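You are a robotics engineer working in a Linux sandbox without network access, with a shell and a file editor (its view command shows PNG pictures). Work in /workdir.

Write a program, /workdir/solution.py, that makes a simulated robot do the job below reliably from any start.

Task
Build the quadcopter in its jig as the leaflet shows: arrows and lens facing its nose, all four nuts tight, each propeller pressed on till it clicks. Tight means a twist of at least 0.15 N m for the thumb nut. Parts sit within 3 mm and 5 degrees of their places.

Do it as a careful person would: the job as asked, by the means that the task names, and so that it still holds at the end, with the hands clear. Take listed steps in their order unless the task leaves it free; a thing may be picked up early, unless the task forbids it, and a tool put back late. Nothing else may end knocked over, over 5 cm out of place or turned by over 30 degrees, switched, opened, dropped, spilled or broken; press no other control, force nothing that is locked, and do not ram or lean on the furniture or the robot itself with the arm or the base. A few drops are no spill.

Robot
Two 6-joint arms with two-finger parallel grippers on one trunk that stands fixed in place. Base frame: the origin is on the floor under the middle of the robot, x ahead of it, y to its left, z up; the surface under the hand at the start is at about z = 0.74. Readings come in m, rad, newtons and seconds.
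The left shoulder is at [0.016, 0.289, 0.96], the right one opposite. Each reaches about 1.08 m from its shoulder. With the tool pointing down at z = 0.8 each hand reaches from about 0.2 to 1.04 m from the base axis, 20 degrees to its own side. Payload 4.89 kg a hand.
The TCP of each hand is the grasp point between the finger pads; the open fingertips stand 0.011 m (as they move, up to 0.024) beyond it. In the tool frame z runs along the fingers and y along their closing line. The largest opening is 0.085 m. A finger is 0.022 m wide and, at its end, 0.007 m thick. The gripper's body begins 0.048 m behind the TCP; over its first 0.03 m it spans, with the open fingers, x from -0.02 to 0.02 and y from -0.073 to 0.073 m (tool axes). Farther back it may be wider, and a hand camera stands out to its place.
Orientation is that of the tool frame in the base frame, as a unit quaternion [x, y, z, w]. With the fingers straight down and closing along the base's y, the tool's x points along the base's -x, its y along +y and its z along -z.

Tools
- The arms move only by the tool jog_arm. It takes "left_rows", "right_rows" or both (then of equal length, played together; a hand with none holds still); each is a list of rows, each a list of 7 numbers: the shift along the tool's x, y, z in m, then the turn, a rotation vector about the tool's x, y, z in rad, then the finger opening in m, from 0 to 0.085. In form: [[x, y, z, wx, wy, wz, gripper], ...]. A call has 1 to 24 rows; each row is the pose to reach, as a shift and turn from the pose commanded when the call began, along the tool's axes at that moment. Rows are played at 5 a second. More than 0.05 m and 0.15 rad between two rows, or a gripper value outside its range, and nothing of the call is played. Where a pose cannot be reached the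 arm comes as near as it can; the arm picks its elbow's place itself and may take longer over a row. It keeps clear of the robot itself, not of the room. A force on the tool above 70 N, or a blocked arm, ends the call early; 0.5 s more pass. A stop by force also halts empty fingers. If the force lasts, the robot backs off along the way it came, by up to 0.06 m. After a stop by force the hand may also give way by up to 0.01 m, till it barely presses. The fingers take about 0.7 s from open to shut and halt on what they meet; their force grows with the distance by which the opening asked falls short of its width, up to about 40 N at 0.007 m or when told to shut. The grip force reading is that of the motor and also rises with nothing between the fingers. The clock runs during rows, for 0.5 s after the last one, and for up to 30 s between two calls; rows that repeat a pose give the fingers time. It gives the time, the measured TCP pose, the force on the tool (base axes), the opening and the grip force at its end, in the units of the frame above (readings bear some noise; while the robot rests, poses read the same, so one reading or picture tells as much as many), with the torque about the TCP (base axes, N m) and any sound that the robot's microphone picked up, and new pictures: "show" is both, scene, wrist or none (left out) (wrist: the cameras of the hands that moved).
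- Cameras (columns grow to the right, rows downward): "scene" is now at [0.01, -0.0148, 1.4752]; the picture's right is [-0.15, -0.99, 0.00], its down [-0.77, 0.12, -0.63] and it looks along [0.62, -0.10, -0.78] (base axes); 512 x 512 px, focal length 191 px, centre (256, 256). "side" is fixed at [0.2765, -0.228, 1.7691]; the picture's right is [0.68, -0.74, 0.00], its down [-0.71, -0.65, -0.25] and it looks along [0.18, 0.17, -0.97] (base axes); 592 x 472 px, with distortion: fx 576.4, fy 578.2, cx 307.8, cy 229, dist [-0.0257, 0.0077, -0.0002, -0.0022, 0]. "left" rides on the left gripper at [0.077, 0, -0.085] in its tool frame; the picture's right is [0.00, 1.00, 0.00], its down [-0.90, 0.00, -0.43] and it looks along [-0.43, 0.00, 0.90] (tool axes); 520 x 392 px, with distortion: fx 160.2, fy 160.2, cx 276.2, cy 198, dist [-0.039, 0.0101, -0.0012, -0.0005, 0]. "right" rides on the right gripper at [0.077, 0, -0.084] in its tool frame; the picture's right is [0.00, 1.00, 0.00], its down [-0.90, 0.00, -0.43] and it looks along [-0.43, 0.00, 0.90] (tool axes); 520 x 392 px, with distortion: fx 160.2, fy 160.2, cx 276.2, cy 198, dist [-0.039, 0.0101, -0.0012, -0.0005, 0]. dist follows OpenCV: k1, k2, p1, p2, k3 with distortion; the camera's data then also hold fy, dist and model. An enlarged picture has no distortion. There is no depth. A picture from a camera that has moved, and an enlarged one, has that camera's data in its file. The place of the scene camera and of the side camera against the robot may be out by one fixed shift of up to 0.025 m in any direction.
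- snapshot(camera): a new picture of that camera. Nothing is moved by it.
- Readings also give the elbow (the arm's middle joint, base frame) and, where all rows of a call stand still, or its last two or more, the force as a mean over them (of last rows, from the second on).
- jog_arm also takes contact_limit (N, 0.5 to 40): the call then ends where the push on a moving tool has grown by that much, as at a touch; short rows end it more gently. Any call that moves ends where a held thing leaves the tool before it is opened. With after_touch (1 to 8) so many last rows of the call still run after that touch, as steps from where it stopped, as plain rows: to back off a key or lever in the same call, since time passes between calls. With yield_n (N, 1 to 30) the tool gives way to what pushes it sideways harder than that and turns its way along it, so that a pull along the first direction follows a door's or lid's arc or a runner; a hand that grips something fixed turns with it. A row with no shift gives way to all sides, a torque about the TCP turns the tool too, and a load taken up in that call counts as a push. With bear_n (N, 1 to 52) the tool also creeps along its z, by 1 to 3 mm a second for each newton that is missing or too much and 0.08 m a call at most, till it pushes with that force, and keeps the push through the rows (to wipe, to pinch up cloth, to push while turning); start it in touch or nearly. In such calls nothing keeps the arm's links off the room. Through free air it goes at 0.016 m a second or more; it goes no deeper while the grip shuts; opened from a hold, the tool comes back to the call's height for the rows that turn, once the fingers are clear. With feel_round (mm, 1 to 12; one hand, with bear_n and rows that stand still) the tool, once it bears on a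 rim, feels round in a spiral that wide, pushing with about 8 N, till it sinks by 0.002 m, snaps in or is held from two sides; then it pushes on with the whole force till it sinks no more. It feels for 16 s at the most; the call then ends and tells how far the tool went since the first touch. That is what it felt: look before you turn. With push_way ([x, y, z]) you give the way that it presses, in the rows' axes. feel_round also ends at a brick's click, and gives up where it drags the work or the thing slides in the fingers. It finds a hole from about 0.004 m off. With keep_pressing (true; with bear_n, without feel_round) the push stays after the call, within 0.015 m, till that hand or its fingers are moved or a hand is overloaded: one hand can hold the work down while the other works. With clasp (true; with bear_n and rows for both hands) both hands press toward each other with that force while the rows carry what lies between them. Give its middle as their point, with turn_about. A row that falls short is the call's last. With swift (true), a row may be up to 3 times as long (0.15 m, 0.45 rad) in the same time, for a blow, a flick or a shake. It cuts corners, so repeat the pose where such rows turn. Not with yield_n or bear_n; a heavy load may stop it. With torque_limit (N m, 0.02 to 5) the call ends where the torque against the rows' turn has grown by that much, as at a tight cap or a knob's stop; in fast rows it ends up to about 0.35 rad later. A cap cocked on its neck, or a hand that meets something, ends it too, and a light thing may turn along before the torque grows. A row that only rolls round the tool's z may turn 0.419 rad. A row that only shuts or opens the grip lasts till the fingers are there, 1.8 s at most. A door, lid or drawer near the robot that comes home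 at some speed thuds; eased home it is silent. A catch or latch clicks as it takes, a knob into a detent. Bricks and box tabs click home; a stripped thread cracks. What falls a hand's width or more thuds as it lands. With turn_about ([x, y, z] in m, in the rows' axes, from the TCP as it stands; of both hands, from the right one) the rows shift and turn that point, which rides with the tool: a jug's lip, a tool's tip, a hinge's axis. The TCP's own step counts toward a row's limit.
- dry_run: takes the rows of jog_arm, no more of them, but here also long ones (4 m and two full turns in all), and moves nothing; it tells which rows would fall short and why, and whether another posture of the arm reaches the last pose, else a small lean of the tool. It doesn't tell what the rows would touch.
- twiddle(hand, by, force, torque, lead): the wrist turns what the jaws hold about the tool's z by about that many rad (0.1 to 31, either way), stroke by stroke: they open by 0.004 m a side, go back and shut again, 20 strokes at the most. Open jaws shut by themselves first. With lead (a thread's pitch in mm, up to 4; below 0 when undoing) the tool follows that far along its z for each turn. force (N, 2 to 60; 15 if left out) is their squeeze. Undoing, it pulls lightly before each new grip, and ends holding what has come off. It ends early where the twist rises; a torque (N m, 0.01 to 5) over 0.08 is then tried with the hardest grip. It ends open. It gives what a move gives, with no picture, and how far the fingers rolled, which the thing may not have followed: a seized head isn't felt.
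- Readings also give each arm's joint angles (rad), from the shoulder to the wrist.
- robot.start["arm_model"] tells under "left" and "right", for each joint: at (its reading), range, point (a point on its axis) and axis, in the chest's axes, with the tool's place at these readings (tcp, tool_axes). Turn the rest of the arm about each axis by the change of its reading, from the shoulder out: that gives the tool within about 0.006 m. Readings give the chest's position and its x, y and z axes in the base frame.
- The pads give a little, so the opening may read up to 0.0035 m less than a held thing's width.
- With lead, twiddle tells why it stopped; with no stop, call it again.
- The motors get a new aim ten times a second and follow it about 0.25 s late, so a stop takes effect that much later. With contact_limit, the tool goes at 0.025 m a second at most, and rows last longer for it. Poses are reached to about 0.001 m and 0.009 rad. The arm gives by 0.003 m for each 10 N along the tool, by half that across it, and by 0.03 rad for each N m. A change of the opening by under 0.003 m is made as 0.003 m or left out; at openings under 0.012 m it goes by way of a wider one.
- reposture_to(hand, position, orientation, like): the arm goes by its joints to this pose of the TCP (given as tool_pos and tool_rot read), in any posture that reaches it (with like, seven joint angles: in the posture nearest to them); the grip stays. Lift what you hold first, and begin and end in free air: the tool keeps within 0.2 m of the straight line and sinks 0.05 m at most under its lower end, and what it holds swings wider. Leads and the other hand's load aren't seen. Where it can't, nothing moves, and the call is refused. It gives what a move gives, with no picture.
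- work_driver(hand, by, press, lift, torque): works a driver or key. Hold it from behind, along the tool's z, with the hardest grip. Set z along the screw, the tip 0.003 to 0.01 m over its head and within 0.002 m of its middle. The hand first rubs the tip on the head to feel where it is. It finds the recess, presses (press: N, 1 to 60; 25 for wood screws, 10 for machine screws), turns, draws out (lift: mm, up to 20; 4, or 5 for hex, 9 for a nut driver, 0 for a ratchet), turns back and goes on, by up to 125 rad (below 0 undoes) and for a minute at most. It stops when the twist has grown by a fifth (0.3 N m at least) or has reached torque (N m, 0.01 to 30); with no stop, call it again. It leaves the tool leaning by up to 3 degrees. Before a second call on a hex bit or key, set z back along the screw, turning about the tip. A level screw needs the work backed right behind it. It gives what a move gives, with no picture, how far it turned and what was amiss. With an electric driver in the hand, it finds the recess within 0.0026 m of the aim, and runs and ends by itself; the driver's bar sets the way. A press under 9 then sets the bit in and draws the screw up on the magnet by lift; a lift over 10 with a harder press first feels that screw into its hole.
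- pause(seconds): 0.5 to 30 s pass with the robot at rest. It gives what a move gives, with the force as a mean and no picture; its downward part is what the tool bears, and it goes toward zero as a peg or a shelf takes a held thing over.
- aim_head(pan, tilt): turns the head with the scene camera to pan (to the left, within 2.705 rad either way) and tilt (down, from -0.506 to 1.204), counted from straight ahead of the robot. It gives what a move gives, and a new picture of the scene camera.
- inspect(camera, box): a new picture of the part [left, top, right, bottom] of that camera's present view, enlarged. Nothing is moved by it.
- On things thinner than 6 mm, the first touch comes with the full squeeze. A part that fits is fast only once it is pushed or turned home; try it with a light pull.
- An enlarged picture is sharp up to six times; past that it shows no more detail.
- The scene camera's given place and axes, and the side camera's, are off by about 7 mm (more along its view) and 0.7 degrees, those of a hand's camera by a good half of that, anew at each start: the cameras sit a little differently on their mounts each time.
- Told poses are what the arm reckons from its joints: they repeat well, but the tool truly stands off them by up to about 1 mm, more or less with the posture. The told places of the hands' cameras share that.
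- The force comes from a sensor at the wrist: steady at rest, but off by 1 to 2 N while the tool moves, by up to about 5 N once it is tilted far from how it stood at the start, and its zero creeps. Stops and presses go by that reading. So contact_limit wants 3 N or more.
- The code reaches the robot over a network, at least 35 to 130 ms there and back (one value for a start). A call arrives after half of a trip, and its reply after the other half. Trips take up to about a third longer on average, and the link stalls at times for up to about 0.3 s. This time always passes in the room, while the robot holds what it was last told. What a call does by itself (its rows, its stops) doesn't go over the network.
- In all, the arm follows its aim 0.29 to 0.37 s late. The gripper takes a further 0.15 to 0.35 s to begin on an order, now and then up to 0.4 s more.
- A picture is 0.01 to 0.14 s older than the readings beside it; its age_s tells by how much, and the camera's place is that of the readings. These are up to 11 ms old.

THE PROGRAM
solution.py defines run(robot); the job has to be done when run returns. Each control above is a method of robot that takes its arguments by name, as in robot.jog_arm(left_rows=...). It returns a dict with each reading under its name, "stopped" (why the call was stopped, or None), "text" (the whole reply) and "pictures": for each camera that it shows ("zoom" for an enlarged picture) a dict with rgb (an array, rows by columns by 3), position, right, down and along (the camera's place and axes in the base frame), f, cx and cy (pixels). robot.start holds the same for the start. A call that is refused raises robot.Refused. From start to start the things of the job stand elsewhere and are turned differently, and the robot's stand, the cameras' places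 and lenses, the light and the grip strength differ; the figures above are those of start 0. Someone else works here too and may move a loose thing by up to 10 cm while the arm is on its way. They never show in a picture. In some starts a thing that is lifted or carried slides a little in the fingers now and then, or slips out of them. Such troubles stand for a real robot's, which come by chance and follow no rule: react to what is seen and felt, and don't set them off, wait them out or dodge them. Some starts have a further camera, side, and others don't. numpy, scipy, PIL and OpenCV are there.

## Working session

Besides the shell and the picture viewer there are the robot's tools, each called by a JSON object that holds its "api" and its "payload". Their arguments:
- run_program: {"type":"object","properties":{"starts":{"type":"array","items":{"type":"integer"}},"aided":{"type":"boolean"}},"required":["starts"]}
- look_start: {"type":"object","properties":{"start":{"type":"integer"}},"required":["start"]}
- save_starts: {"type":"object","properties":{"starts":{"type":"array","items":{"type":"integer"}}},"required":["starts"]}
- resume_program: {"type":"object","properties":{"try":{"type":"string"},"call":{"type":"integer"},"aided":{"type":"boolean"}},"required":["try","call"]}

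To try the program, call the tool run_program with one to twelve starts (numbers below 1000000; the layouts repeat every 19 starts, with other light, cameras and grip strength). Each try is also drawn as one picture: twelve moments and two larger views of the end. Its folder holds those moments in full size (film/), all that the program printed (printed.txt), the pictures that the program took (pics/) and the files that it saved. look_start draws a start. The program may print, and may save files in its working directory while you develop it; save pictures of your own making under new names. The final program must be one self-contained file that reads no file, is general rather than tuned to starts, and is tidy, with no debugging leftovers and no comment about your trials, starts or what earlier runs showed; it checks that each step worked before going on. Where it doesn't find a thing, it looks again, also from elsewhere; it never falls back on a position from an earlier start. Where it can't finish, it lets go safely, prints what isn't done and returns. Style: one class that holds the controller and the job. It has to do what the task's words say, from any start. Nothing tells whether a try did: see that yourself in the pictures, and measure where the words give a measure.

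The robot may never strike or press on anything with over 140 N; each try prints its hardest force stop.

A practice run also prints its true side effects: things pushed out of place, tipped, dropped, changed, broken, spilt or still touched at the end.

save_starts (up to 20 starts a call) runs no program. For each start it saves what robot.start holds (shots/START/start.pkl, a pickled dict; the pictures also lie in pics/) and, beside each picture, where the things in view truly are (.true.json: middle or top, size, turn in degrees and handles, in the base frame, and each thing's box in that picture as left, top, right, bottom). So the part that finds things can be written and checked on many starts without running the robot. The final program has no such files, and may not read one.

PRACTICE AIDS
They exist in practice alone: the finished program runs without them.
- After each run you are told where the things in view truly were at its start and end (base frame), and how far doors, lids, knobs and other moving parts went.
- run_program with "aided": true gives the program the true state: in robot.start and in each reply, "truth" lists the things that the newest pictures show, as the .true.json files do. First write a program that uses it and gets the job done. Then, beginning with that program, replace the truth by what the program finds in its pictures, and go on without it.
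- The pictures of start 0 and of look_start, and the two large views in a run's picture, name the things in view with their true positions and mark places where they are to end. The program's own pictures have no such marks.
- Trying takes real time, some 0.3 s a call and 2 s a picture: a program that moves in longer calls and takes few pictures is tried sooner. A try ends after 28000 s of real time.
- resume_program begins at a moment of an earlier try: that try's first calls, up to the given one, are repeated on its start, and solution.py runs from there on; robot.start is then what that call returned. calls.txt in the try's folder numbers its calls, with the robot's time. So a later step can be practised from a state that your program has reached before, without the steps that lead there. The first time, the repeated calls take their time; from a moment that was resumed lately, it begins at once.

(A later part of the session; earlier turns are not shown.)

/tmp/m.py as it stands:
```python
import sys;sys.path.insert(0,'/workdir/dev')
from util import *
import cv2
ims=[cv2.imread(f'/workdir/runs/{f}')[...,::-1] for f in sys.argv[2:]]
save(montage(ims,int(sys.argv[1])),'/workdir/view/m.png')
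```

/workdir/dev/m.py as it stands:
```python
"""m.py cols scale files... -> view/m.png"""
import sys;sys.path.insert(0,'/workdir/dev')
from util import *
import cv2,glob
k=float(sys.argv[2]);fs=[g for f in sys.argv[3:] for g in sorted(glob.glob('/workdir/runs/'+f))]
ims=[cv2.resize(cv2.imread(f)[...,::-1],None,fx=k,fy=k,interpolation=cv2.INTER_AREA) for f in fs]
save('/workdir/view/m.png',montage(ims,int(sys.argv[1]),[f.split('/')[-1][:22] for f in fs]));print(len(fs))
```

```bash
cd /workdir && sed -n '565,$p' runs/018_start164/log.txt | grep -E '^==|SETBACK|RECOVER|PINCH|PUSH|chose|plan|set down|gripped' | cut -c1-200 | head -60
```

```text
2006.8 c1005   plan None
2018.0 c1010   plan cost 16.3 MAT w15 open 24 tilt 35 head -1.57 tip [-7.5  0.   7.6] -> [67.8 -182.1 -13.5] tilt 0.1 yaw 157.4 tilt 35 head -0.39
2024.1 c1013   plan cost 16.3 MAT w15 open 24 tilt 35 head -1.57 tip [-7.5  0.   7.6] -> [67.8 -182.1 -13.5] tilt 0.1 yaw 157.4 tilt 35 head -0.39
2034.8 c1020   gripped d [ 0.   0.1 -0. ] [-0.2 -0.  -0.3] own c0.97 s0.32 F[-2.8 -1.  -1.5] w15.1 g28
2048.3 c1026   set down orange propeller [68.2 -181.6 -12.7] tilt 0.2 yaw 157.3 c0.83 s0.38 l0.37
2051.4 c1028   chose right thumb nut [-160.5 -192.2 -22.2] tilt 46.9 yaw 8.4 c0.90 s0.60 l0.25
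2061.0 c1035   plan cost 50.9 MAT w19 open 24 tilt 40 head -0.36 tip [-2.7  1.  15.9] -> [114.3 -139.5 -3.9] tilt 90.0 yaw 159.4 tilt 3 head 1.21
2068.4 c1041   plan cost 53.7 MAT w19 open 24 tilt 35 head -0.37 tip [-3.2  1.3 15.6] -> [114.4 -139.6 -4.0] tilt 90.0 yaw 158.5 tilt 8 head 1.20
2078.7 c1047   plan cost 50.9 MAT w19 open 24 tilt 40 head -0.36 tip [-2.7  1.  15.9] -> [114.4 -139.6 -3.9] tilt 90.0 yaw 159.0 tilt 3 head 1.21
2086.9 c1050 !! SETBACK in approach : the fingers met something beside the part
2086.9 c1050 RECOVER; last located thumb nut [-160.7 -191.9 -22.4] tilt 46.8 yaw 8.2 c0.90 s0.60 l0.23
2095.8 c1056   chose right thumb nut [-160.7 -191.9 -22.4] tilt 46.8 yaw 8.2 c0.90 s0.60 l0.23
2105.0 c1069   plan None
2112.8 c1082   plan None
2112.8 c1092   plan None
2123.9 c1097   plan cost 15.1 MAT w15 open 24 tilt 5 head -1.56 tip [0.3 0.  2.5] -> [-3.9 110.0 -13.5] tilt 0.1 yaw -0.1 tilt 5 head 0.00
2129.1 c1100   plan cost 15.1 MAT w15 open 24 tilt 5 head -1.56 tip [0.3 0.  2.5] -> [-3.9 110.0 -13.5] tilt 0.1 yaw -0.1 tilt 5 head -0.00
2140.3 c1107   gripped d [-0.6  0.3  0.1] [ 0.1 -0.   0.9] own c0.99 s0.36 F[-2.5 -1.4  0.3] w14.8 g24
2154.0 c1113   set down green propeller [-3.8 109.6 -13.6] tilt 0.1 yaw 0.0 c0.97 s0.36 l0.39
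2156.3 c1115   chose right thumb nut [-160.5 -192.0 -22.2] tilt 47.0 yaw 8.4 c0.90 s0.59 l0.26
2165.4 c1122   plan cost 52.4 MAT w19 open 28 tilt 56 head -0.43 tip [-0.9  0.6 19.4] -> [113.3 -139.3 -3.9] tilt 90.0 yaw 167.9 tilt 11 head 1.36
2172.8 c1128   plan cost 52.4 MAT w19 open 28 tilt 56 head -0.45 tip [-0.8  0.6 19.4] -> [113.4 -139.3 -3.9] tilt 90.0 yaw 166.8 tilt 11 head 1.34
2183.3 c1133   plan cost 44.5 MAT w19 open 28 tilt 56 head -0.31 tip [-1.   0.1 19.4] -> [112.8 -139.2 -4.0] tilt 90.0 yaw 172.2 tilt 11 head 1.44
2193.0 c1136 !! SETBACK in approach : the fingers met something beside the part
2193.0 c1136 RECOVER; last located thumb nut [-160.6 -192.4 -20.1] tilt 47.2 yaw 8.7 c0.86 s0.54 l0.14
2202.3 c1142   chose right thumb nut [-160.6 -192.4 -20.1] tilt 47.2 yaw 8.7 c0.86 s0.54 l0.14
2211.6 c1149   plan cost 49.1 MAT w19 open 24 tilt 56 head -0.29 tip [-0.9  0.1 19.4] -> [10.0 -99.3 -3.9] tilt 90.0 yaw -164.1 tilt 11 head 1.85
2219.0 c1155   plan cost 52.4 MAT w19 open 28 tilt 56 head -0.45 tip [-0.8  0.6 19.4] -> [113.4 -139.3 -3.9] tilt 90.0 yaw 166.9 tilt 11 head 1.34
2229.8 c1160   plan cost 47.5 MAT w19 open 28 tilt 56 head -0.31 tip [-1.   0.1 19.4] -> [112.8 -139.2 -4.0] tilt 90.0 yaw 172.0 tilt 11 head 1.44
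2239.7 c1163 !! SETBACK in approach : the fingers met something beside the part
2239.7 c1163 RECOVER; last located thumb nut [-160.6 -192.5 -20.1] tilt 46.9 yaw 8.6 c0.85 s0.53 l0.13
2249.1 c1169   chose right thumb nut [-160.6 -192.5 -20.1] tilt 46.9 yaw 8.6 c0.85 s0.53 l0.13
2258.2 c1176   plan cost 49.7 MAT w19 open 28 tilt 51 head -0.45 tip [-1.8  1.3 16.3] -> [113.4 -139.3 -3.9] tilt 90.0 yaw 167.5 tilt 6 head 1.35
2265.6 c1182   plan cost 52.4 MAT w19 open 28 tilt 56 head -0.45 tip [-0.9  0.6 19.4] -> [113.4 -139.3 -3.9] tilt 90.0 yaw 167.0 tilt 11 head 1.34
2276.0 c1188   plan cost 48.7 MAT w19 open 24 tilt 35 head -0.38 tip [-3.2  1.3 15.6] -> [114.5 -139.6 -4.0] tilt 90.0 yaw 158.0 tilt 8 head 1.19
2285.6 c1191 !! SETBACK in approach : the fingers met something beside the part
2285.6 c1191 RECOVER; last located thumb nut [-160.7 -192.3 -20.5] tilt 46.9 yaw 8.5 c0.85 s0.53 l0.13
2294.0 c1197   chose right thumb nut [-160.7 -192.3 -20.5] tilt 46.9 yaw 8.5 c0.85 s0.53 l0.13
2302.7 c1204   plan cost 50.9 MAT w19 open 28 tilt 56 head -0.43 tip [-0.8  0.5 19.4] -> [113.4 -139.3 -3.9] tilt 90.0 yaw 167.5 tilt 11 head 1.35
2310.0 c1210   plan cost 52.4 MAT w19 open 28 tilt 56 head -0.44 tip [-0.8  0.6 19.4] -> [113.4 -139.3 -3.9] tilt 90.0 yaw 167.3 tilt 11 head 1.35
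2320.5 c1215   plan cost 46.7 MAT w19 open 24 tilt 51 head -0.45 tip [-1.8  1.3 16.3] -> [113.4 -139.3 -3.9] tilt 90.0 yaw 166.9 tilt 7 head 1.34
2334.4 c1223 !! SETBACK in play : stopped in row 2 (right hand): the held thing left the tool; the commanded pose is now the measured one
2334.4 c1223 RECOVER; last located thumb nut [-160.4 -192.4 -20.0] tilt 47.6 yaw 8.7 c0.86 s0.53 l0.16
2344.8 c1229   chose right thumb nut [-160.4 -192.4 -20.0] tilt 47.6 yaw 8.7 c0.86 s0.53 l0.16
2353.9 c1235   plan cost 46.6 MAT w19 open 28 tilt 56 head -0.35 tip [-0.1  0.1 20.5] -> [113.0 -139.2 -3.9] tilt 90.0 yaw 170.9 tilt 17 head 1.41
2361.3 c1240   plan cost 47.0 MAT w19 open 28 tilt 56 head -0.36 tip [-0.1  0.1 20.5] -> [113.0 -139.2 -3.9] tilt 90.0 yaw 170.4 tilt 17 head 1.41
2371.9 c1245   plan cost 46.5 MAT w19 open 28 tilt 56 head -0.36 tip [-0.1  0.1 20.5] -> [113.1 -139.2 -3.9] tilt 90.0 yaw 170.0 tilt 17 head 1.40
2383.9 c1252   gripped d [0.2 0.7 0.4] [ 0.4  0.1 -0.3] own c0.91 s0.76 F[1.2 1.8 3.7] w19.7 g39
2399.5 c1259   set down thumb nut [113.0 -139.8 -1.6] tilt 90.3 yaw 170.5 c0.83 s0.59 l0.29
2403.6 c1261   chose right thumb nut [113.0 -139.8 -1.6] tilt 90.3 yaw 170.5 c0.83 s0.59 l0.29
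2412.5 c1267   plan cost 19.8 MAT w19 open 28 tilt 35 head 1.39 tip [-0.4 -2.3  9.8] -> [-40.1 -130.0 -13.1] tilt 0.1 yaw -90.1 tilt 55 head -0.18
2417.5 c1272   plan cost 19.8 MAT w19 open 28 tilt 35 head 1.39 tip [-0.4 -2.3  9.8] -> [-40.1 -130.0 -13.1] tilt 0.1 yaw -90.1 tilt 55 head -0.18
2423.5 c1276   plan cost 19.8 MAT w19 open 28 tilt 35 head 1.38 tip [-0.4 -2.3  9.8] -> [-40.1 -130.0 -13.1] tilt 0.1 yaw -90.1 tilt 55 head -0.19
2435.4 c1283   gripped d [-1.7 -0.3  1.2] [-0.   0.2 -0.1] own c0.89 s0.57 F[1.4 1.1 2.4] w19.1 g30
2451.2 c1290   set down thumb nut [-40.5 -129.5 -15.4] tilt 0.3 yaw -90.2 c0.90 s0.59 l0.30
2454.4 c1292   chose right thumb nut [-40.5 -129.5 -15.4] tilt 0.3 yaw -90.2 c0.90 s0.59 l0.30
2462.0 c1297   plan cost 0.4 fit w19 open 28 tilt 0 head 0.00 tip [0. 0. 4.] -> [-27.0 27.0 34.0] tilt 0.0 yaw 0.0 tilt 0 head 0.00
2464.8 c1300   plan cost 0.4 fit w19 open 28 tilt 0 head -0.00 tip [0. 0. 4.] -> [-27.0 27.0 34.0] tilt 0.0 yaw 0.0 tilt 0 head 0.00
2474.7 c1306   gripped d [-0.3  0.1 -0. ] [0.  0.  0.4] own c0.96 s0.79 F[0.4 0.2 0.8] w20.0 g30
2648.5 c1320   chose right green propeller [-3.8 109.6 -13.6] tilt 0.1 yaw 0.0 c0.97 s0.36 l0.39
```

```bash
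cd /workdir && sed -n 430,849p src/e_job.py
```

```text
            self.move(pick.backed(STANDOFF), 0.01)
            raise Setback("the fingers met something beside the part")
        self.settle(pick.backed(3 * MM))
        self.move(self.hand.aim.backed(-3 * MM), MM, contact_limit=5)

    def pinch(self, tool, opening, width):
        """Brings what lies between the fingers to their middle, and leaves it there."""
        self.approach(tool, opening)
        self.set_fingers(width)
        self.set_fingers(opening)
        self.move(tool.backed(STANDOFF), 0.012)

    def grip(self, part, plan):
        hand = self.hand
        self.approach(plan.pick, plan.opening)
        self.set_fingers((plan.grip.width - 8) * MM)
        self.loose.remove(part)
        hand.load = Load(part, plan, Pose(self.tool.inv()(plan.pick.p) * [1, 0, 1]) @ plan.grasp.inv())
        if not (-3.6 < self.width / MM - plan.grip.width < 1.6 and self.measure_load(lifted=False)):
            self.let_go()
            raise Setback(f"the {part.kind.name} was not gripped squarely")

    def measure_load(self, lifted=True):
        """Finds from a picture how the part lies in the fingers. Tells whether the picture bears that out.

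        Just gripped, its height is known and its place is sought. Once lifted, it can only slide down, tip or spin.
        """
        load, tool = self.hand.load, self.tool
        kind = load.part.kind
        view = self.look_at(Part(kind, tool @ load.held))
        expected = view.camera @ load.seen if lifted else tool @ load.held
        across, pivot = tool.R[:, 1], tool(Z * 0.018)
        down = unit(across * across[2] - Z)
        axes = np.stack([np.cross(across, down), across, down], 1)
        guesses, play = [(0, 0, 0)], 0.002 if np.abs(expected.R[2]).max() > 0.999 else 0.05
        if lifted:
            spins = (-0.2, -0.1, 0.1, 0.2) if kind in PROPELLERS else ()
            twists = [(0, 0), (-0.1, 0), (0.1, 0)] + [(0, spin) for spin in spins]
            guesses, play = [(drop * MM, pitch, spin) for drop in (0, 2.5, 5.5) for pitch, spin in twists], 0.002
            if kind is ARM:
                motor_down = np.sign(axes[:, 0] @ -expected.R[:, 0])
                guesses += [(2 * MM, pitch * motor_down, 0) for pitch in np.arange(0.2, 1.9, 0.1)]
                play = 0.015
        fits = []
        for drop, pitch, spin in guesses:
            start = expected.turned(pitch * across + spin * down, pivot).shifted(drop * down)
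            room = np.array([0.1, 0.4, 1.5 if drop else 0.3] if lifted else [1.5, 1, 0.05]) * MM
            twist = [0.002, 0.1 if pitch else play, 0.04 if spin else 0.02]
            stiffness = leeway(room, twist, axes, pivot + drop * down - start.p)
            pose, support = fit_edges(kind.model, start, [view], (1.5, 1, 0.6, 0.4, 0.3), stiffness)
            colour = colour_fit(kind.model, pose, [view])
            fits.append((support + 0.4 * colour - 0.08 * bool(pitch) - 0.03 * bool(drop), colour, pose))
        _, colour, pose = max(fits, key=lambda fit: fit[0])
        load.held, load.seen = tool.inv() @ pose, view.camera.inv() @ pose
        return colour > 0.3

    def unload(self):
        """Counts the held part as loose again, where it now is."""
        load, self.hand.load = self.hand.load, None
        load.part.pose = self.tool @ load.held
        self.loose.append(load.part)
        return load.part

    def let_go(self):
        opening = max(self.hand.load.plan.opening, self.width + 0.005)
        self.unload()
        self.set_fingers(opening)
        self.move(self.hand.aim.backed(STANDOFF), 0.012, hold=1)

    def set_down(self, target):
        """Stands the held part on the bench."""
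        load = self.hand.load
        place = target @ load.held.inv()
        self.travel(place.shifted(Z * 0.03))
        self.move(place.shifted(Z * 0.012), 0.005, contact_limit=5)
        self.shift(-Z * 0.015, 1.5 * MM, contact_limit=4)
        self.let_go()

    def put_aside(self):
        """Sets the held part down on a free place, as near as it can to the way up that it was or was to be."""
        load, planner = self.hand.load, self.planner()
        part, grasp, sites = load.part, load.held.inv(), self.free_sites(load.part)
        along, heading = grasp.R[:, 2], self.hand.heading(self.hand.aim)
        ups = [eased(load.plan.target.R[2], along, 0.96)[0], eased(part.pose.R[2], along, 0.85)[0]]
        options = [planner.set_down(part.kind, grasp, load.plan.opening, up, drop, some, heading)
                   for up in ups for some in (sites[::2], sites[1::2]) for drop in (0, 0.006, 0.012)]
        for _, target in sorted(options, key=lambda option: option[0]):
            if target and self.in_reach([target @ grasp]):
                return self.set_down(target)
        raise Setback(f"there is no room for the {part.kind.name}")

    # ------------------------------------------------------------ fitting a part

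    def load_height(self):
        """How far over the frame the held part is, in mm."""
        return (self.hand.frame.inv() @ self.tool @ self.hand.load.held).p[2] / MM

    def lower(self, seat):
        """Lowers the held part till it bears, slowly where it may meet something. Returns its height."""
        height = top = self.load_height()
        poses = []
        while height > seat.rest - 2:
            height -= 1.5 if min(abs(height - seat.entry - 1), abs(height - seat.rest)) < 5 else 4
            poses.append(self.hand.aim.shifted(Z * (height - top) * MM))
        self.play(poses, contact_limit=7)
        return self.load_height()

    def work_down(self, seat, spiral):
        """Lowers the held part, feels for the way in if it stays on top, and pushes it on if it binds."""
        height = self.lower(seat)
        if height > seat.inside:
            self.play([self.hand.aim] * 2, bear_n=9, feel_round=spiral)
            height = self.lower(seat)
        for force in (9, 12, 15):
            if seat.rest + 2 < height < seat.inside:
                self.play([self.hand.aim] * 5, bear_n=force)
                height = self.lower(seat)
        return height

    def insert(self, seat):
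        """Brings the held part down onto its posts, pins, shaft or cradle. Tells whether it went all the way."""
        load = self.hand.load

        def hover():
            return Pose(self.hand.frame(seat.pose_at(HOVER).p), load.plan.target.R) @ load.held.inv()

        if seat.carrier:
            self.travel(hover() @ Pose([-0.008, 0.026, -0.008]))
            self.measure_shaft(seat)
            self.move(hover().backed(0.008))
        self.travel(hover())
        for spiral in (2, 3, 4):
            if not self.measure_load() or load.held.R[2, 2] > -0.98:
                raise Setback(f"the {seat.name} has shifted in the fingers")
            self.settle(hover())
            height = self.work_down(seat, spiral)
            if height < seat.inside:
                if seat.carrier and self.measure_load():
                    pose = self.tool @ load.held
                    self.move(self.hand.aim.turned(Z * wrap(load.plan.target.yaw - pose.yaw), pose.p))
                return height < seat.rest + 2.6
            self.shift(Z * (HOVER - height) * MM, 0.006, hold=1)
        raise Setback(f"the {seat.name} does not go in")

    def measure_shaft(self, seat):
        """Moves a propeller's seat to where a picture shows its motor."""
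        frame, motor = self.hand.frame, np.array([MOTOR, 0, 20]) * MM
        view = self.look((frame @ seat.carrier.pose)(motor), 0.03)
        view.block(seat.kind.model, self.tool @ self.hand.load.held)
        arm, support = fit_edges(ARM.model, frame @ seat.carrier.pose, [view], (2, 1.5, 1, 0.6, 0.4),
                                 leeway([MM, MM, 0.05 * MM], [0.0005, 0.0005, 0.02]))
        if support > 0.2:
            seat.x, seat.y, _ = (frame.inv() @ arm)(motor) / MM

    def screw_down(self, seat):
        """Turns the held nut, with the fingers kept level with its knob. Tells whether it came tight."""
        hand = self.hand
        self.unload()
        for _ in range(6):
            reply = self.call("twiddle", hand=hand.name, by=31, force=20, torque=NUT_TORQUE, lead=NUT_PITCH)
            stopped, hand.aim, hand.opening = reply["stopped"], self.tool, self.width
            if stopped:
                break
            too_high = self.tool.p[2] - hand.frame.p[2] - (reach(self.width / MM) + seat.height + 6) * MM
            if too_high > 1.5 * MM:
                self.shift(-Z * too_high, 1.5 * MM, hold=1, contact_limit=5)
        self.move(hand.aim.backed(STANDOFF), 0.012, hold=1)
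        return "torque asked for" in (stopped or "")

    def press_home(self, seat):
        """Pushes on a propeller's hub with the shut fingers. Tells whether it clicked."""
        hand, clicks = self.hand, self.clicks
        over = pointing_down(hand.frame(seat.pose_at(seat.height + 26 + reach(0)).p), hand.heading(hand.aim))
        self.travel(over.backed(0.02))
        self.set_fingers(0)
        self.settle(over)
        if self.shift(-Z * 0.014, 1.5 * MM, contact_limit=5):
            for force in (15, 25, 35, 45):
                self.play([hand.aim] * 6, bear_n=force)
                if self.clicks > clicks:
                    break
        self.move(over.backed(0.03), 0.01, hold=2)
        self.set_fingers(0.04)
        return self.clicks > clicks

    def fasten(self, seat, part):
        """Leaves a part in its seat, screwed or pressed home if it needs that, and checks it by a picture."""
        if seat.kind is NUT:
            seat.fast = self.screw_down(seat)
        elif self.hand.load:
            self.let_go()
        if seat.carrier:
            seat.fast |= self.press_home(seat)
        model, part.pose = part.kind.model, upright(self.hand.frame(seat.pose_at(seat.height).p), part.pose.yaw)
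        views = [self.look_at(part)]
        part.pose, part.support = fit_edges(model, part.pose, views, (2, 1.5, 1, 0.6, 0.4),
                                            leeway([2 * MM, 2 * MM, 0.02 * MM], [0.0005, 0.0005, 0.05]))
        part.colour = colour_fit(model, part.pose, views)
        self.accept(seat, part, 0.6)

    def accept(self, seat, part, share):
        """Counts a part as fitted if it was measured to be home."""
        pose = self.hand.frame.inv() @ part.pose
        if part.likely and seat.holds(pose, share):
            self.loose.remove(part)
            seat.pose = pose
        return seat.pose is not None

    # ------------------------------------------------------------ keeping the work in its jig

    def stack(self):
        """One model of the frame and of what is fitted on it, but for the arms and propellers."""
        return joined([(BARE_FRAME, Pose())] + [(seat.kind.model, seat.pose_at(seat.height)) for seat in self.seats
                                               if seat.pose and seat.kind not in (ARM, *PROPELLERS)])

    def measure_work(self, arms):
        """Measures these arms anew from above. Returns how far the frame has strayed from its place."""
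        hand, home, stack = self.hand, self.hand.frame, self.stack()
        hand.opening = WIDE_OPEN
        self.travel(hand.viewpoint(home(Z * 0.01), 0.25, 0.08, 0), hold=2)
        view = self.look(home(Z * 0.02), 0.12)
        fingers = view.blockers

        def best_fit(model, guesses, blockers, shift, twist):
            view.blockers = fingers + blockers
            stiffness = leeway([shift, shift, 0.1 * MM], [0.001, 0.001, twist])
            fits = dict(fit_edges(model, guess, [view], (2, 1.5, 1, 0.6, 0.4), stiffness) for guess in guesses)
            return max(fits, key=lambda pose: fits[pose] + 0.25 * colour_fit(model, pose, [view])
                       - 0.5 * abs(wrap(pose.yaw - guesses[0].yaw)))

        guesses = [home.shifted([x, y, 0]) for x, y in itertools.product((0, -0.004, 0.004, -0.008, 0.008), repeat=2)]
        frame = best_fit(stack, guesses, [(ARM.model, home @ arm.pose) for arm in arms], 2 * MM, 0.02)
        for arm in arms:
            hubs = [(Model(seat.kind.model.solids[:2]), upright(np.array([MOTOR, 0, seat.height]) * MM))
                    for seat in self.seats if seat.carrier is arm and seat.pose]
            model = joined([(ARM.model, Pose())] + hubs)
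            guesses = [frame @ arm.pose_at(0) @ upright(yaw=yaw) for yaw in (0, -0.05, 0.05, -0.1, 0.1)]
            arm.pose = home.inv() @ best_fit(model, guesses, [(stack, frame)], 0.4 * MM, 0.04)
        return home.inv()(frame.p)

    def handiest(self, point, yaw, opening):
        """The better of the two ways to bring the fingers down at a point."""
        tools = [pointing_down(point + Z * reach(opening / MM) * MM, yaw + half) for half in around(2)]
        costs = self.planner().cost(tools, opening)
        if costs.min() >= 100:
            self.clear_round(point, 0.05)
            raise Setback("there is no room for the fingers")
        return tools[np.argmin(costs)]

    def push_frame(self, strayed):
        """Pushes the frame back to the far stops of its jig, so that it drops between them."""
        home, points, axis = self.hand.frame, self.stack().points, np.argmax(np.abs(strayed[:2]))
        outward, way = np.eye(3)[axis] * np.sign(strayed[axis]), abs(strayed[axis]) + 0.006
        edge = (points @ outward)[np.abs(points[:, 1 - axis]) < 0.009].max()
        tool = self.handiest(home(outward * (edge + way + 0.010) - Z * 0.004), home.yaw + axis * np.pi / 2, 0.0)
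        self.approach(tool, 0.0)
        self.shift(-home.R @ outward * way, MM, hold=1, contact_limit=6)
        self.move(tool, 0.003)
        self.move(tool.backed(STANDOFF), 0.012)

    def square_up(self):
        """Keeps the frame between its stops and each motor over its rest. Tells whether they were seen to be there."""
        arms = [seat for seat in self.seats if seat.kind is ARM and seat.pose]
        for allowed in (1.8 * MM, 2.2 * MM, 2.5 * MM):
            strayed = self.measure_work(arms)
            swings = {arm: abs(arm.pose_at(0).inv()(arm.pose(X * MOTOR * MM))[1]) for arm in arms}
            if np.abs(strayed).max() < allowed and max(swings.values(), default=0) < allowed:
                return True
            try:
                if np.abs(strayed).max() >= allowed:
                    self.push_frame(strayed)
                    continue
                for arm in (arm for arm in arms if swings[arm] >= allowed):
                    home, opening = self.hand.frame @ arm.pose_at(0), 0.040 + 2 * swings[arm]
                    self.pinch(self.handiest(home([MOTOR * MM, 0, 0.012]), home.yaw, opening), opening, 0.025)
            except Setback:
                self.recover()
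        return False

    # ------------------------------------------------------------ the job

    def hand_for(self, part):
        y = part.middle[1] + 0.06 * self.hand.side
        near, far = self.hands[::-1] if y > 0 else self.hands
        return far if part.tries % 3 == 2 and abs(y) < 0.2 else near

    def in_the_way(self, seat):
        """The loose parts that lie where this seat's part or a later one of its kind is to go, or else the fingers."""
        frame = self.hand.frame
        outlines = [cv2.convexHull((frame @ other.pose_at(0))(other.kind.model.corners)[:, :2].astype(np.float32))
                    for other in self.seats if other.kind is seat.kind and not other.pose]
        harmless = frame.p[2] + (seat.height - 20) * MM
        parts = [part for part in self.loose
                 if any(z > harmless and cv2.pointPolygonTest(outline, (x, y), True) > -0.012
                        for outline in outlines for x, y, z in part.pose(part.kind.model.corners)[::3].tolist())]
        home = frame @ seat.pose_at(seat.height)
        if parts or self.planner().to_seat(Part(seat.kind, home), home):
            return parts
        gaps = {part: np.linalg.norm(part.middle - home(np.array(seat.kind.tips[0]) * MM)) for part in self.loose}
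        return [part for part, gap in gaps.items() if gap == min(gaps.values()) < 0.07]

    def choose(self, seat):
        """The part to move next for a seat: one that is in its way, or the handiest of its kind."""
        if blockers := self.in_the_way(seat):
            return min(blockers, key=lambda part: (part.kind is seat.kind, part.tries))
        if not self.ranked(seat.kind):
            self.survey()
        if not (parts := self.ranked(seat.kind)[:self.needed(seat.kind)]):
            raise Setback(f"no {seat.kind.name} was found")
        place = (self.hand.frame @ seat.pose_at(0)).p
        return min(parts, key=lambda part: part.tries + 0.5 * (self.hand_for(part) is not self.hand)
                   + np.linalg.norm(part.middle - place))

    def advance(self, seat):
        """Moves one part: into the seat if it can, else to where it helps most."""
        self.square_up()
        part = self.choose(seat)
        self.use(self.hand_for(part))
        part.tries += 1
        wanted = seat if part.kind is seat.kind else None
        self.measure(part, wanted)
        if wanted and self.accept(seat, part, 1.0):
            return
        plan = self.plan(part, wanted)
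        if wanted and seat.carries(self.hand.frame.inv() @ part.pose) and plan and plan.fits:
            if seat.kind is NUT:
                self.grip(part, plan)
            return self.fasten(seat, part)
        if plan:
            self.carry(part, plan, seat)
        else:
            self.make_room(part)

    def carry(self, part, plan, seat=None):
        self.grip(part, plan)
        if self.shift(Z * 0.025, 0.005, contact_limit=15):
            raise Setback(f"the {part.kind.name} is caught")
        if plan.fits:
            seat.fast = False
            if self.insert(seat):
                self.fasten(seat, part)
            else:
                self.let_go()
        else:
            self.set_down(plan.target)
            part.tries = 0

    def clear_round(self, point, radius, without=None):
        """Moves away the loose part that is nearest to a point. Tells whether there was one to move."""
        gaps = {part: np.linalg.norm(part.middle - point) for part in self.loose if part is not without}
        near = [part for part, gap in gaps.items() if gap < radius + part.kind.model.radius]
        if part := min(near, key=lambda part: gaps[part] + 0.03 * part.tries, default=None):
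            part.tries += 1
            self.measure(part, None)
            if plan := self.plan(part, None):
                self.carry(part, plan)
                return True
        return False

    def make_room(self, part):
        """For a part that the fingers cannot get at: moves a neighbour, or turns the part by a pinch."""
        if part.tries % 2 and self.clear_round(part.middle, 0.04, without=part):
            return
        for tool, opening in self.planner(without=part).pinches(part):
            if self.in_reach([tool.backed(STANDOFF), tool]):
                return self.pinch(tool, opening, 0.008)
        raise Setback(f"the {part.kind.name} cannot be reached")

    def recover(self):
        """After a setback: comes clear, empties the hand and looks at what lies about."""
        place = self.tool.p
        self.hand.missteps += [self.tool, self.tool.backed(-STANDOFF)]
        self.rise()
        if self.hand.load:
            self.put_aside()
        if self.bench and self.bench.seen.any():
            with contextlib.suppress(Setback):
                self.look_round(place)

    def retry(self, step, attempts, done=lambda: True):
        """Repeats a step till it has gone through and the work is done."""
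        trouble = None
        for _ in range(attempts):
            try:
                if trouble:
                    self.recover()
                trouble = None
                step()
            except Setback as setback:
                trouble = setback
                print(f"Setback: {setback}")
            if not trouble and done():
                return
        raise trouble or Setback("too many tries")

    def finish(self):
        """Leaves both hands empty and clear of the work."""
        for action in (self.rise, lambda: self.hand.load and self.put_aside(), self.park):
            try:
                action()
            except (Setback, self.robot.Refused):
                self.hand.load = None
                self.set_fingers(self.width + 0.008)

    def build(self):
        square = False
        try:
            self.set_up()
            for seat in self.seats:
                self.retry(lambda: self.advance(seat), 20, lambda: seat.pose)
            square = self.square_up()
        except (Setback, self.robot.Refused) as trouble:
            print(f"Stopped: {trouble}")
        self.finish()
        undone = [seat.name for seat in self.seats if not seat.pose] + ["squaring it up in the jig"] * (not square)
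        print(f"Not done: {', '.join(undone)}" if undone else "The quadcopter is built.")


def run(robot):
    QuadcopterBuilder(robot).build()
```

```bash
cd /workdir && cat src/d_bench.py
```

```text
# ---------------------------------------------------------------- the hand and the bench

MAX_TILT = np.radians(56)


def reach(opening):
    """How far the fingertips stand beyond the TCP at an opening, both in mm."""
    return np.interp(opening, [0, 12, 25, 40, 60, 85], [23.2, 23.7, 23.7, 22.3, 18.8, 11])


@cache
def hand_model(opening):
    """The fingers in the tool frame, at an opening in whole mm."""
    tip, half = reach(opening), opening / 2
    solids = []
    for side in (1, -1):
        solids += [Solid(oblong(22, 7, 0, side * (half + 3.5)), tip - 38, tip, "grey"),
                   Solid(oblong(15, 7, 0, side * (half + 10.5)), tip - 41, tip - 6, "grey"),
                   Solid(oblong(32, 34, 0, side * (half + 18)), -48, tip - 39, "grey")]
    return Model(solids, 3)


def palm_points():
    palm = Model([Solid(oblong(44, 154), -90, -46, "grey"), Solid(oblong(50, 60, -34), -130, -75, "grey"),
                  Solid(oblong(84, 60, 61), -130, -77, "grey"), Solid(circle(46, sides=12), -290, -92, "grey")], 10)
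    return np.concatenate([palm.points, palm.scatter(250)[0]])


PALM = palm_points()
SIGHT = np.concatenate([np.linspace([77, 0, -85], [14, y, -4], 20) for y in (-10, 0, 10)]).astype(np.float32) * MM


def hull(opening):
    return np.concatenate([hand_model(round(opening / MM)).points, PALM]).astype(np.float32)


class Bench:
    """A map of the bench round the jig in cells of 1 mm: the mat, the leaflet and whatever else was seen."""

    SHAPE = np.array([950, 1300])

    def __init__(self, frame):
        self.origin = frame.p[:2] - [0.4, 0.65]
        self.mat_level = frame.p[2] - MAT_BELOW_FRAME
        self.table_level = self.mat_level - MAT_THICKNESS
        self.seen = np.zeros(self.SHAPE, bool)
        self.colours = np.full(self.SHAPE, KNOWN, np.uint8)
        outline = self.cells(frame(np.c_[oblong(*MAT_SIZE), np.zeros(4)]))[:, ::-1].copy()
        self.mat = cv2.fillConvexPoly(np.zeros(self.SHAPE, np.uint8), outline, 1) > 0
        self.ground = np.where(self.mat, self.mat_level, self.table_level).astype(np.float32)
        self.leaflet = np.zeros(self.SHAPE, np.float32)

    def cells(self, points):
        return np.clip((np.asarray(points)[..., :2] - self.origin) / MM, 0, self.SHAPE - 1).astype(np.int32)

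    def levels(self, point, radius):
        """The heights of the bench round a point, lowest first."""
        cells = self.cells(circle(radius, *point[:2], sides=8))
        return np.unique(self.ground[cells[:, 0], cells[:, 1]]).tolist()

    def record(self, view):
        """Notes what a picture from above shows, except where the hand hides the bench."""
        span = self.cells(view.on_level(np.array([(0, 0), (0, 1), (1, 0), (1, 1)]) * view.size, self.table_level))
        window = tuple(slice(a, b + 1) for a, b in zip(span.min(0), span.max(0)))
        ground = np.stack(np.mgrid[window], -1) * MM + self.origin
        pixels = view.pixels(np.dstack([ground, self.ground[window]]))
        u, v = np.moveaxis(np.clip(np.round(pixels), 0, view.size - 1).astype(int), -1, 0)
        fresh = view.inside(pixels) & ~view.behind_hand[v, u]
        self.colours[window][fresh] = view.colours[v, u][fresh]
        self.seen[window] |= fresh

    def outline_leaflet(self):
        """Large pale things behind the mat are taken as walls that lean back from their foot."""
        pale = np.isin(self.colours, (GREY, PALE, WHITE)) & ~np.maximum.accumulate(self.mat[::-1].any(1))[::-1, None]
        pale = cv2.morphologyEx(pale.astype(np.uint8), cv2.MORPH_OPEN, disc(3))
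        _, labels, stats, _ = cv2.connectedComponentsWithStats(pale)
        large = np.flatnonzero(stats[1:, cv2.CC_STAT_AREA] > 600) + 1
        depth = np.cumsum(np.maximum.accumulate(np.isin(labels, large), 0), 0)
        self.leaflet = np.float32((depth > 0) * (self.table_level + np.minimum(0.01 + 2 * MM * depth, 0.27)))

    def draw(self, things):
        """The heights of known things, given as (model, pose)."""
        tops = np.zeros(self.SHAPE, np.float32)
        solids = [pose(solid.corners) for model, pose in things for solid in model.solids]
        for corners in sorted(solids, key=lambda corners: corners[:, 2].max()):
            cv2.fillConvexPoly(tops, cv2.convexHull(self.cells(corners)[:, ::-1].copy()), float(corners[:, 2].max()))
        return tops


class Obstacles:
    """The bench with given things on it, as heights that the hand has to stay above."""

    MARGINS, COSTS = (1, 2, 5, 12), np.array([100, 5, 1.5, 0.4, 8])

    def __init__(self, bench, things):
        self.bench, ground = bench, bench.ground
        solid = np.maximum.reduce([ground, bench.leaflet, bench.draw(things)])
        strange = cv2.morphologyEx((~np.isin(bench.colours, (MAT, WOOD, KNOWN))).astype(np.uint8), cv2.MORPH_OPEN,
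                                   np.ones((4, 4), np.uint8))
        guessed = np.where(bench.seen, strange * (ground + np.where(bench.mat, 0.018, 0.04)), ground + 0.08)
        self.maps = np.stack([cv2.dilate(solid, disc(margin)) for margin in self.MARGINS]
                             + [cv2.dilate(guessed.astype(np.float32), disc(2))], -1)
        self.maps[..., 2:4] += np.where(self.maps[..., 2:4] > bench.mat_level + 0.02, np.float32([0.002, 0.008]), 0)

    def cost(self, poses, points):
        """For each pose of a body of points, how near it comes to things: 100 or more is a collision."""
        costs = []
        for first in range(0, len(poses), 300):
            R = np.array([pose.R for pose in poses[first:first + 300]], np.float32)
            p = np.array([pose.p for pose in poses[first:first + 300]], np.float32)
            world = points @ R.transpose(0, 2, 1) + p[:, None]
            cells = self.bench.cells(world)
            touch = self.maps[cells[..., 0], cells[..., 1]] > world[..., 2:] - 0.4 * MM
            costs.append(touch.any(1) @ self.COSTS)
        return np.concatenate(costs) if costs else np.zeros(0)

    def dropped(self, model, pose):
        """Where a thing first meets something if it falls straight down."""
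        points = pose(model.points)
        cells = self.bench.cells(points)
        return pose.shifted(Z * np.max(self.maps[cells[:, 0], cells[:, 1], 0] - points[:, 2]))

    def free_sites(self, radius, near, reserved):
        """Roomy places for a part of that radius with their costs, best first, none on the reserved things."""
        bench = self.bench
        free = (self.maps[..., [0, 4]].max(-1) < bench.ground + 0.002) & (bench.draw(reserved) == 0)
        room = cv2.distanceTransform(free.astype(np.uint8), cv2.DIST_L2, 5)[::4, ::4] * MM - min(radius, 0.03)
        places = np.dstack([np.stack(np.mgrid[:bench.SHAPE[0]:4, :bench.SHAPE[1]:4], -1) * MM + bench.origin,
                            bench.ground[::4, ::4]])
        off_mat = cv2.distanceTransform((~bench.mat).astype(np.uint8), cv2.DIST_L2, 5)[::4, ::4] * MM
        merit = np.minimum(room, 0.032) - 0.04 * np.linalg.norm(places - near, axis=-1) - 0.2 * off_mat
        merit[(room < 0.004) | (off_mat > 0.12) | (np.linalg.norm(places - near, axis=-1) < 0.03)] = -np.inf
        sites = []
        while len(sites) < 12 and np.isfinite(merit.max()):
            best = np.unravel_index(np.argmax(merit), merit.shape)
            sites.append((places[best], 150 * (0.032 - merit[best])))
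            merit[np.linalg.norm(places - places[best], axis=-1) < 0.04] = -np.inf
        return sites


# ---------------------------------------------------------------- grasps

@dataclass
class Plan:
    cost: float
    grip: Grip
    opening: float
    grasp: Pose         # of the tool, from the part
    pick: Pose          # of the tool
    target: Pose        # of the part
    fits: bool          # whether the part goes to its seat, or to a better place on the mat

    def __lt__(self, other):
        return self.cost < other.cost


def split_turn(R):
    """A tool's orientation as its heading about the vertical and its tilt away from straight down."""
    tilt = swing(-Z, R[:, 2])
    return Pose(R=turn(-tilt) @ R @ DOWN).yaw, tilt


@dataclass(eq=False)
class Hand:
    """What is known of one arm and its camera."""
    name: str
    side: int                   # 1 for the left, -1 for the right
    shoulder: np.ndarray
    lens: View                  # its camera's whole picture
    eye: Pose                   # of its camera as told, from the tool
    aim: Pose                   # as last commanded
    opening: float
    mount: Pose = field(default_factory=Pose)   # of its camera as measured, from eye
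    cast: tuple = (0, 0)        # its camera's colour cast
    frame: Pose = None          # the quadcopter's frame as this arm reckons it
    load: "Load" = None
    missteps: list = field(default_factory=list)    # tool poses at which something went wrong

    def bearing(self, point):
        """The hand's heading at that point when its last joint is in the middle of its range."""
        dx, dy = point[:2] - self.shoulder[:2]
        return np.arctan2(dy, dx) + self.side * np.arcsin(min(1, 0.134 / np.hypot(dx, dy)))

    def heading(self, tool):
        """The tool's heading, counted so that the last joint need not pass its end between two of them."""
        return self.bearing(tool.p) + wrap(split_turn(tool.R)[0] - self.bearing(tool.p))

    def cramp(self, tool):
        """By how much the wrist comes too near to the shoulder or the trunk for the arm to fold."""
        wrist = tool.backed(0.243).p
        least = np.interp(wrist[2], [1.01, 1.12], [0.29, 0.23])
        return max(0, least - np.linalg.norm(wrist[:2] - self.shoulder[:2])) + 0.15 * max(0, 0.24 - wrist[0])

    def line(self, start, goal, step=0.045):
        """Poses one row apart that lead from start to goal."""
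        heading, tilt = self.heading(start), split_turn(start.R)[1]
        shift, roll, lean = goal.p - start.p, self.heading(goal) - heading, split_turn(goal.R)[1] - tilt
        count = int(np.ceil(max(np.linalg.norm(shift) / step, (abs(roll) + np.linalg.norm(lean)) / 0.13) - 1e-6))
        return [Pose(start.p + share * shift, turn(tilt + share * lean) @ turn(Z * (heading + share * roll)) @ DOWN)
                for share in np.arange(1, count + 1) / max(count, 1)]

    def viewpoint(self, point, distance, lean, heading):
        """The tool's pose from which the camera sees the point from that far, and that far off the vertical."""
        camera = upright(point, heading)(distance * np.array([-np.sin(lean), 0, np.cos(lean)]))
        return pointing_down(camera, heading) @ Pose(-self.eye.p)


@dataclass
class Load:
    part: Part
    plan: Plan
    held: Pose          # of the part, from the tool
    seen: Pose = None   # of the part, from the camera


def eased(up, along, limit):
    """The side nearest to up that a held part can have on top with the tool leaning by limit at most, and its miss."""
    askew = max(0, angle_between(along, -up) - limit)
    return turn(unit(swing(up, -along)) * askew) @ up, askew


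def turning_grasps(part):
    """Tilted grasps of a part as it lies, each with a cost and a side that it can then be set down to have up."""
    kind, spins = part.kind, [0.0]
    if not kind.symmetry:
        up = part.pose.R[2]
        spins = around(12)[:6] if abs(up[2]) > 0.99 else np.arctan2(up[1], up[0]) + np.array([0, -0.25, 0.25])
    across, deep = np.meshgrid(np.arange(-12, 12.5) * MM, np.arange(-4, 18, 0.5) * MM, indexing="ij")
    for spin, grip in itertools.product(spins, kind.grips):
        spun, middle = upright(yaw=spin), grip.patch.mean(0)
        sky = (part.pose @ spun).R[2]
        if abs(sky @ grip.axis) > 0.75:
            continue
        corners, points = kind.model.corners - middle, kind.model.scatter(600)[0] - middle
        beyond = np.abs(points @ grip.axis) / MM - grip.width / 2
        fingers = hand_model(round(grip.width + 9)).corners - Z * reach(grip.width) * MM
        down = unit(-sky + (sky @ grip.axis) * grip.axis)
        for along in (turn(grip.axis * pitch) @ down for pitch in np.radians(np.arange(-55, 56, 5))):
            R = np.stack([np.cross(grip.axis, along), grip.axis, along], 1)
            tips = across[..., None] * R[:, 0] + deep[..., None] * along
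            x, _, z = ((grip.patch - middle) @ R).T
            cover = np.mean((np.abs(x - across[..., None]) < 9.5 * MM) & (z < deep[..., None] - grip.bite * MM), -1)
            x, _, z = (points @ R).T
            in_the_way = z + np.where((beyond > 0.5) & (beyond < 19), -MM, 0.055)
            deepest = np.where(np.abs(x - across[:, :1]) < np.where(beyond > 0.5, 0.013, 0.024), in_the_way, 1).min(1)

            def room(up, tips=tips, fingers=fingers @ R.T, corners=corners):
                return (tips @ up + (fingers @ up).min() - (corners @ up).min()) / MM

            usable = (cover > min(0.3, 0.6 * cover.max())) & (deep < deepest[:, None]) & (room(sky) > 0.9)
            for (rest, turns_left), limit in itertools.product(kind.rests, np.radians([55, 50, 40])):
                up, askew = eased(rest, along, limit)
                if askew > (not turns_left or kind is ARM) * kind.slack + 1e-6 or (askew < 1e-6 and limit < 0.9):
                    continue
                drop = np.maximum(0, 1.2 - room(up))
                costs = 6 * (1 - np.minimum(cover, 0.9)) + 1.2 * drop + np.hypot(100 * across, 20 * deep)
                costs = np.where(usable & (drop < 4 + 10 * kind.slack), costs, np.inf)
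                evasive = (room(sky) > 15.5, across > 6.5 * MM, across < -6.5 * MM)
                choices = [costs, costs - np.minimum(room(sky), 5)] + [np.where(way, costs, np.inf) for way in evasive]
                for k in {np.argmin(some) for some in choices if np.isfinite(some.min())}:
                    cost = costs.flat[k] + 20 * turns_left + 12 * askew + 2 * angle_between(along, -up) ** 2
                    at_tips = spun @ Pose(middle + tips.reshape(-1, 3)[k], R)
                    for yaw in around(2):
                        grasp = at_tips @ upright(-Z * reach(grip.width) * MM, yaw)
                        yield cost, grip, grasp, spun.R @ up, drop.flat[k] * MM


class Planner:
    """Chooses where one hand takes a part and where it puts it."""

    def __init__(self, obstacles, hand):
        self.obstacles, self.hand, self.heading = obstacles, hand, hand.heading

    def cost(self, tools, opening):
        """For each tool pose: nearness to things, a hidden view of the fingers, awkwardness and past setbacks."""
        costs = self.obstacles.cost(tools, hull(opening)) + 8 * (self.obstacles.cost(tools, SIGHT) >= 100)
        for k in np.flatnonzero(costs < 100):
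            tool = tools[k]
            costs[k] += 3 * sum(np.linalg.norm(tool.p - other.p) < 0.012 and np.sum(tool.R * other.R) > 2.9
                                for other in self.hand.missteps)
            roll, tilt = abs(self.heading(tool) - self.hand.bearing(tool.p)), angle_between(tool.R[:, 2], -Z)
            costs[k] += 0.15 * roll ** 2 + 2 * tilt ** 2 + 400 * self.hand.cramp(tool)
            costs[k] += 100 * (roll > 2.95 - 0.3 * tilt or tilt > MAX_TILT)
        return costs

    def openings(self, grip):
        return [((grip.width + 9) * MM, 0.0), ((grip.width + 5) * MM, 2.0)]

    def to_seat(self, part, target):
        """Ways to take the part straight to its seat."""
        kind, plans = part.kind, []
        grip = kind.grips[0]
        for rank, tip in enumerate(kind.tips):
            grasps = [pointing_down((np.array(tip) + Z * reach(grip.width)) * MM, yaw) for yaw in around(kind.headings)]
            targets = [target @ upright(yaw=yaw) for yaw in around(kind.symmetry or kind.headings)]
            picks = [part.pose @ grasp for grasp in grasps]
            for opening, tightness in self.openings(grip):
                for grasp, pick, pick_cost in zip(grasps, picks, self.cost(picks, opening)):
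                    if pick_cost >= 100:
                        continue
                    places = [target @ grasp for target in targets]
                    rolls = np.abs([self.heading(place) - self.heading(pick) for place in places])
                    costs = self.cost(places, opening) + 0.1 * rolls
                    if costs.min() < 100:
                        cost = pick_cost + tightness + 1.5 * rank + min(costs.min(), 3)
                        plans.append(Plan(cost, grip, opening, grasp, pick, targets[np.argmin(costs)], True))
        return plans

    def pinches(self, part):
        """Tool poses and openings that straddle a small part anyhow: shutting the fingers turns it square to them."""
        if part.kind.model.radius > 0.025:
            return []
        corners, opening = part.pose(part.kind.model.corners), 2 * part.kind.model.radius + 0.003
        tools, penalties, offsets = [], [], np.arange(-12, 13, 3) * MM
        for yaw, pitch, offset, rise in itertools.product(around(24), (0, -0.4, 0.4), offsets, (2, 6)):
            tips = np.r_[part.middle[:2], corners[:, 2].min() + (rise + 11 * abs(pitch)) * MM]
            tools.append(pointing_down(tips, yaw) @ Pose(X * offset, turn(Y * pitch)) @ Pose(-Z * reach(20) * MM))
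            penalties.append(600 * abs(offset) + 0.5 * rise + 4 * abs(pitch))
        costs = self.cost(tools, opening)
        return [(tools[k], opening) for k in np.argsort(costs + penalties)[:12] if costs[k] < 100]

    def set_down(self, kind, grasp, opening, up, drop, sites, heading):
        """The cost and the part's pose for the best way to let it go with that side up, so far over a site."""
        resting = Pose(R=turn(swing(up, Z)))
        resting.p = -np.r_[resting(kind.model.centre)[:2], resting(kind.model.corners)[:, 2].min() - drop]
        targets = [upright(site, yaw) @ resting for site, _ in sites for yaw in around(16)]
        tools = [target @ grasp for target in targets]
        costs = self.cost(tools, opening) + self.obstacles.cost([t.shifted(Z * MM) for t in targets], kind.model.points)
        costs += np.repeat([cost for _, cost in sites], 16)
        costs += [0.2 * abs(self.heading(tool) - heading) for tool in tools]
        if abs(up[2]) < 0.1:
            ahead = [pointing_down(t(kind.model.centre), np.arctan2(-t.R[1, 2], -t.R[0, 2]))
                     @ Pose(R=turn(-Y * 0.85)) @ Pose(-Z * 0.028) for t in targets]
            costs += 2 * np.minimum(self.cost(ahead, opening), 15)
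        return (costs.min(), targets[np.argmin(costs)]) if targets else (np.inf, None)

    def to_bench(self, part, sites):
        """Ways to move the part to a free place, as near to upright as one move gets it. A few of each sort."""
        options, picks = list(turning_grasps(part)), []
        for grip in part.kind.grips:
            own = [option for option in options if option[1] is grip]
            for opening, tightness in self.openings(grip):
                costs = self.cost([part.pose @ option[2] for option in own], opening)
                picks += [(cost + extra + tightness, opening, *rest)
                          for (cost, *rest), extra in zip(own, costs) if extra < 100]
        plans, tried = [], []
        for cost, opening, grip, grasp, up, drop in sorted(picks, key=lambda pick: pick[0]):
            pick = part.pose @ grasp
            if len(plans) >= 10 or len(tried) >= 40:
                break
            if any(up @ other > 0.97 and np.linalg.norm(pick.step_to(like)[3:]) < (0.6 if found else 0.05)
                   for other, like, found in tried):
                continue
            extra, target = self.set_down(part.kind, grasp, opening, up, drop, sites, self.heading(pick))
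            tried.append((up, pick, extra < 100))
            if extra < 100:
                plans.append(Plan(cost + min(extra, 12) + 10, grip, opening, grasp, pick, target, False))
        return plans
```

```bash
cd /workdir && head -5 runs/018_start164/calls.txt | cut -c1-300; grep -nE '^ *(734|735|736|793|794|795|1221|1222|1223|1248|1249|1250|1251)\b' runs/018_start164/calls.txt | cut -c1-400; sed -n '386,388p;417,419p' runs/018_start164/log.txt | cut -c1-330; ls runs/018_start164 | grep -E 's0(77|78|79)|s12[2-5]' 
```

```text
1 2.5 s jog_arm
2 4.7 s jog_arm
3 6.0 s aim_head
4 6.8 s jog_arm
5 9.8 s jog_arm
734:734 1479.9 s jog_arm
735:735 1482.2 s jog_arm
736:736 1483.7 s jog_arm
793:793 1721.6 s jog_arm
794:794 1724.0 s jog_arm
795:795 1725.5 s jog_arm
1221:1221 2330.6 s jog_arm
1222:1222 2331.6 s jog_arm
1223:1223 2334.4 s jog_arm
1248:1248 2379.8 s jog_arm
1249:1249 2380.6 s jog_arm
1250:1250 2381.8 s jog_arm
1251:1251 2383.9 s jog_arm
1476.1 c733    plan cost 48.6 MAT w19 open 28 tilt 27 head -0.23 tip [-5.1  0.6 14.6] -> [84.6 -163.1 -3.9] tilt 90.0 yaw 173.4 tilt 19 head 1.46
1482.2 c735     # jog_arm {'contact_limit': 6} stopped in row 9 (right hand): touch tip z -7.9 F[1.4 0.2 2.8] w28.7 g0
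1483.7 c736  !! SETBACK in approach : the fingers met something beside the part
1717.5 c792    plan cost 43.2 MAT w19 open 28 tilt 27 head -0.24 tip [-5.1  0.6 14.7] -> [97.9 -205.5 -3.9] tilt 90.0 yaw 60.2 tilt 19 head -0.51
1724.0 c794     # jog_arm {'contact_limit': 6} stopped in row 9 (right hand): touch tip z -7.9 F[ 2.4 -0.7  2.9] w28.1 g0
1725.5 c795  !! SETBACK in approach : the fingers met something beside the part
s0772_seat_thumb_nut.jpg
s0779_loc_thumb_nut.jpg
s0785_loc_thumb_nut.jpg
s0790_fail.jpg
s0790_loc_thumb_nut.jpg
s1232_loc_thumb_nut.jpg
s1238_loc_thumb_nut.jpg
s1243_loc_thumb_nut.jpg
s1252_grip_thumb_nut.jpg
```

```bash
cd /workdir && grep -n 'touch tip' runs/018_start164/log.txt | awk -F'c' '{print}' | sed -n '1,200p' | grep "contact_limit': 6" | cut -c1-170; cd dev && python m.py 3 0.8 '018_start164/s0779*' '018_start164/s0785*' '018_start164/s0790*' '018_start164/s1243*' '018_start164/s1252*'
```

```text
387:1482.2 c735     # jog_arm {'contact_limit': 6} stopped in row 9 (right hand): touch tip z -7.9 F[1.4 0.2 2.8] w28.7 g0
418:1724.0 c794     # jog_arm {'contact_limit': 6} stopped in row 9 (right hand): touch tip z -7.9 F[ 2.4 -0.7  2.9] w28.1 g0
433:1765.7 c819     # jog_arm {'contact_limit': 6} stopped in row 9 (right hand): touch tip z -8.1 F[-0.2 -0.2  1.5] w28.1 g0
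451:1807.3 c847     # jog_arm {'contact_limit': 6} stopped in row 9 (right hand): touch tip z -7.9 F[ 0.8 -0.6  2.9] w28.7 g0
469:1851.1 c875     # jog_arm {'contact_limit': 6} stopped in row 9 (right hand): touch tip z -11.4 F[2.3 0.1 3.8] w24.9 g0
487:1893.9 c903     # jog_arm {'contact_limit': 6} stopped in row 9 (right hand): touch tip z -7.9 F[ 0.5 -0.3  2.6] w28.1 g0
505:1936.4 c931     # jog_arm {'contact_limit': 6} stopped in row 9 (right hand): touch tip z -7.9 F[ 1.1 -0.1  2.8] w28.4 g0
526:1979.9 c962     # jog_arm {'contact_limit': 6} stopped in row 9 (right hand): touch tip z -7.8 F[ 1.2 -1.   3. ] w28.1 g0
589:2085.5 c1049    # jog_arm {'contact_limit': 6} stopped in row 9 (right hand): touch tip z -11.9 F[2.6 0.2 3.4] w24.4 g0
651:2191.5 c1135    # jog_arm {'contact_limit': 6} stopped in row 9 (right hand): touch tip z -11.1 F[0.7 0.7 4.3] w28.7 g1
668:2238.3 c1162    # jog_arm {'contact_limit': 6} stopped in row 9 (right hand): touch tip z -11.2 F[0.3 1.9 4.1] w28.1 g1
686:2284.1 c1190    # jog_arm {'contact_limit': 6} stopped in row 9 (right hand): touch tip z -11.5 F[ 2.1 -0.2  2.9] w24.4 g0
6
```

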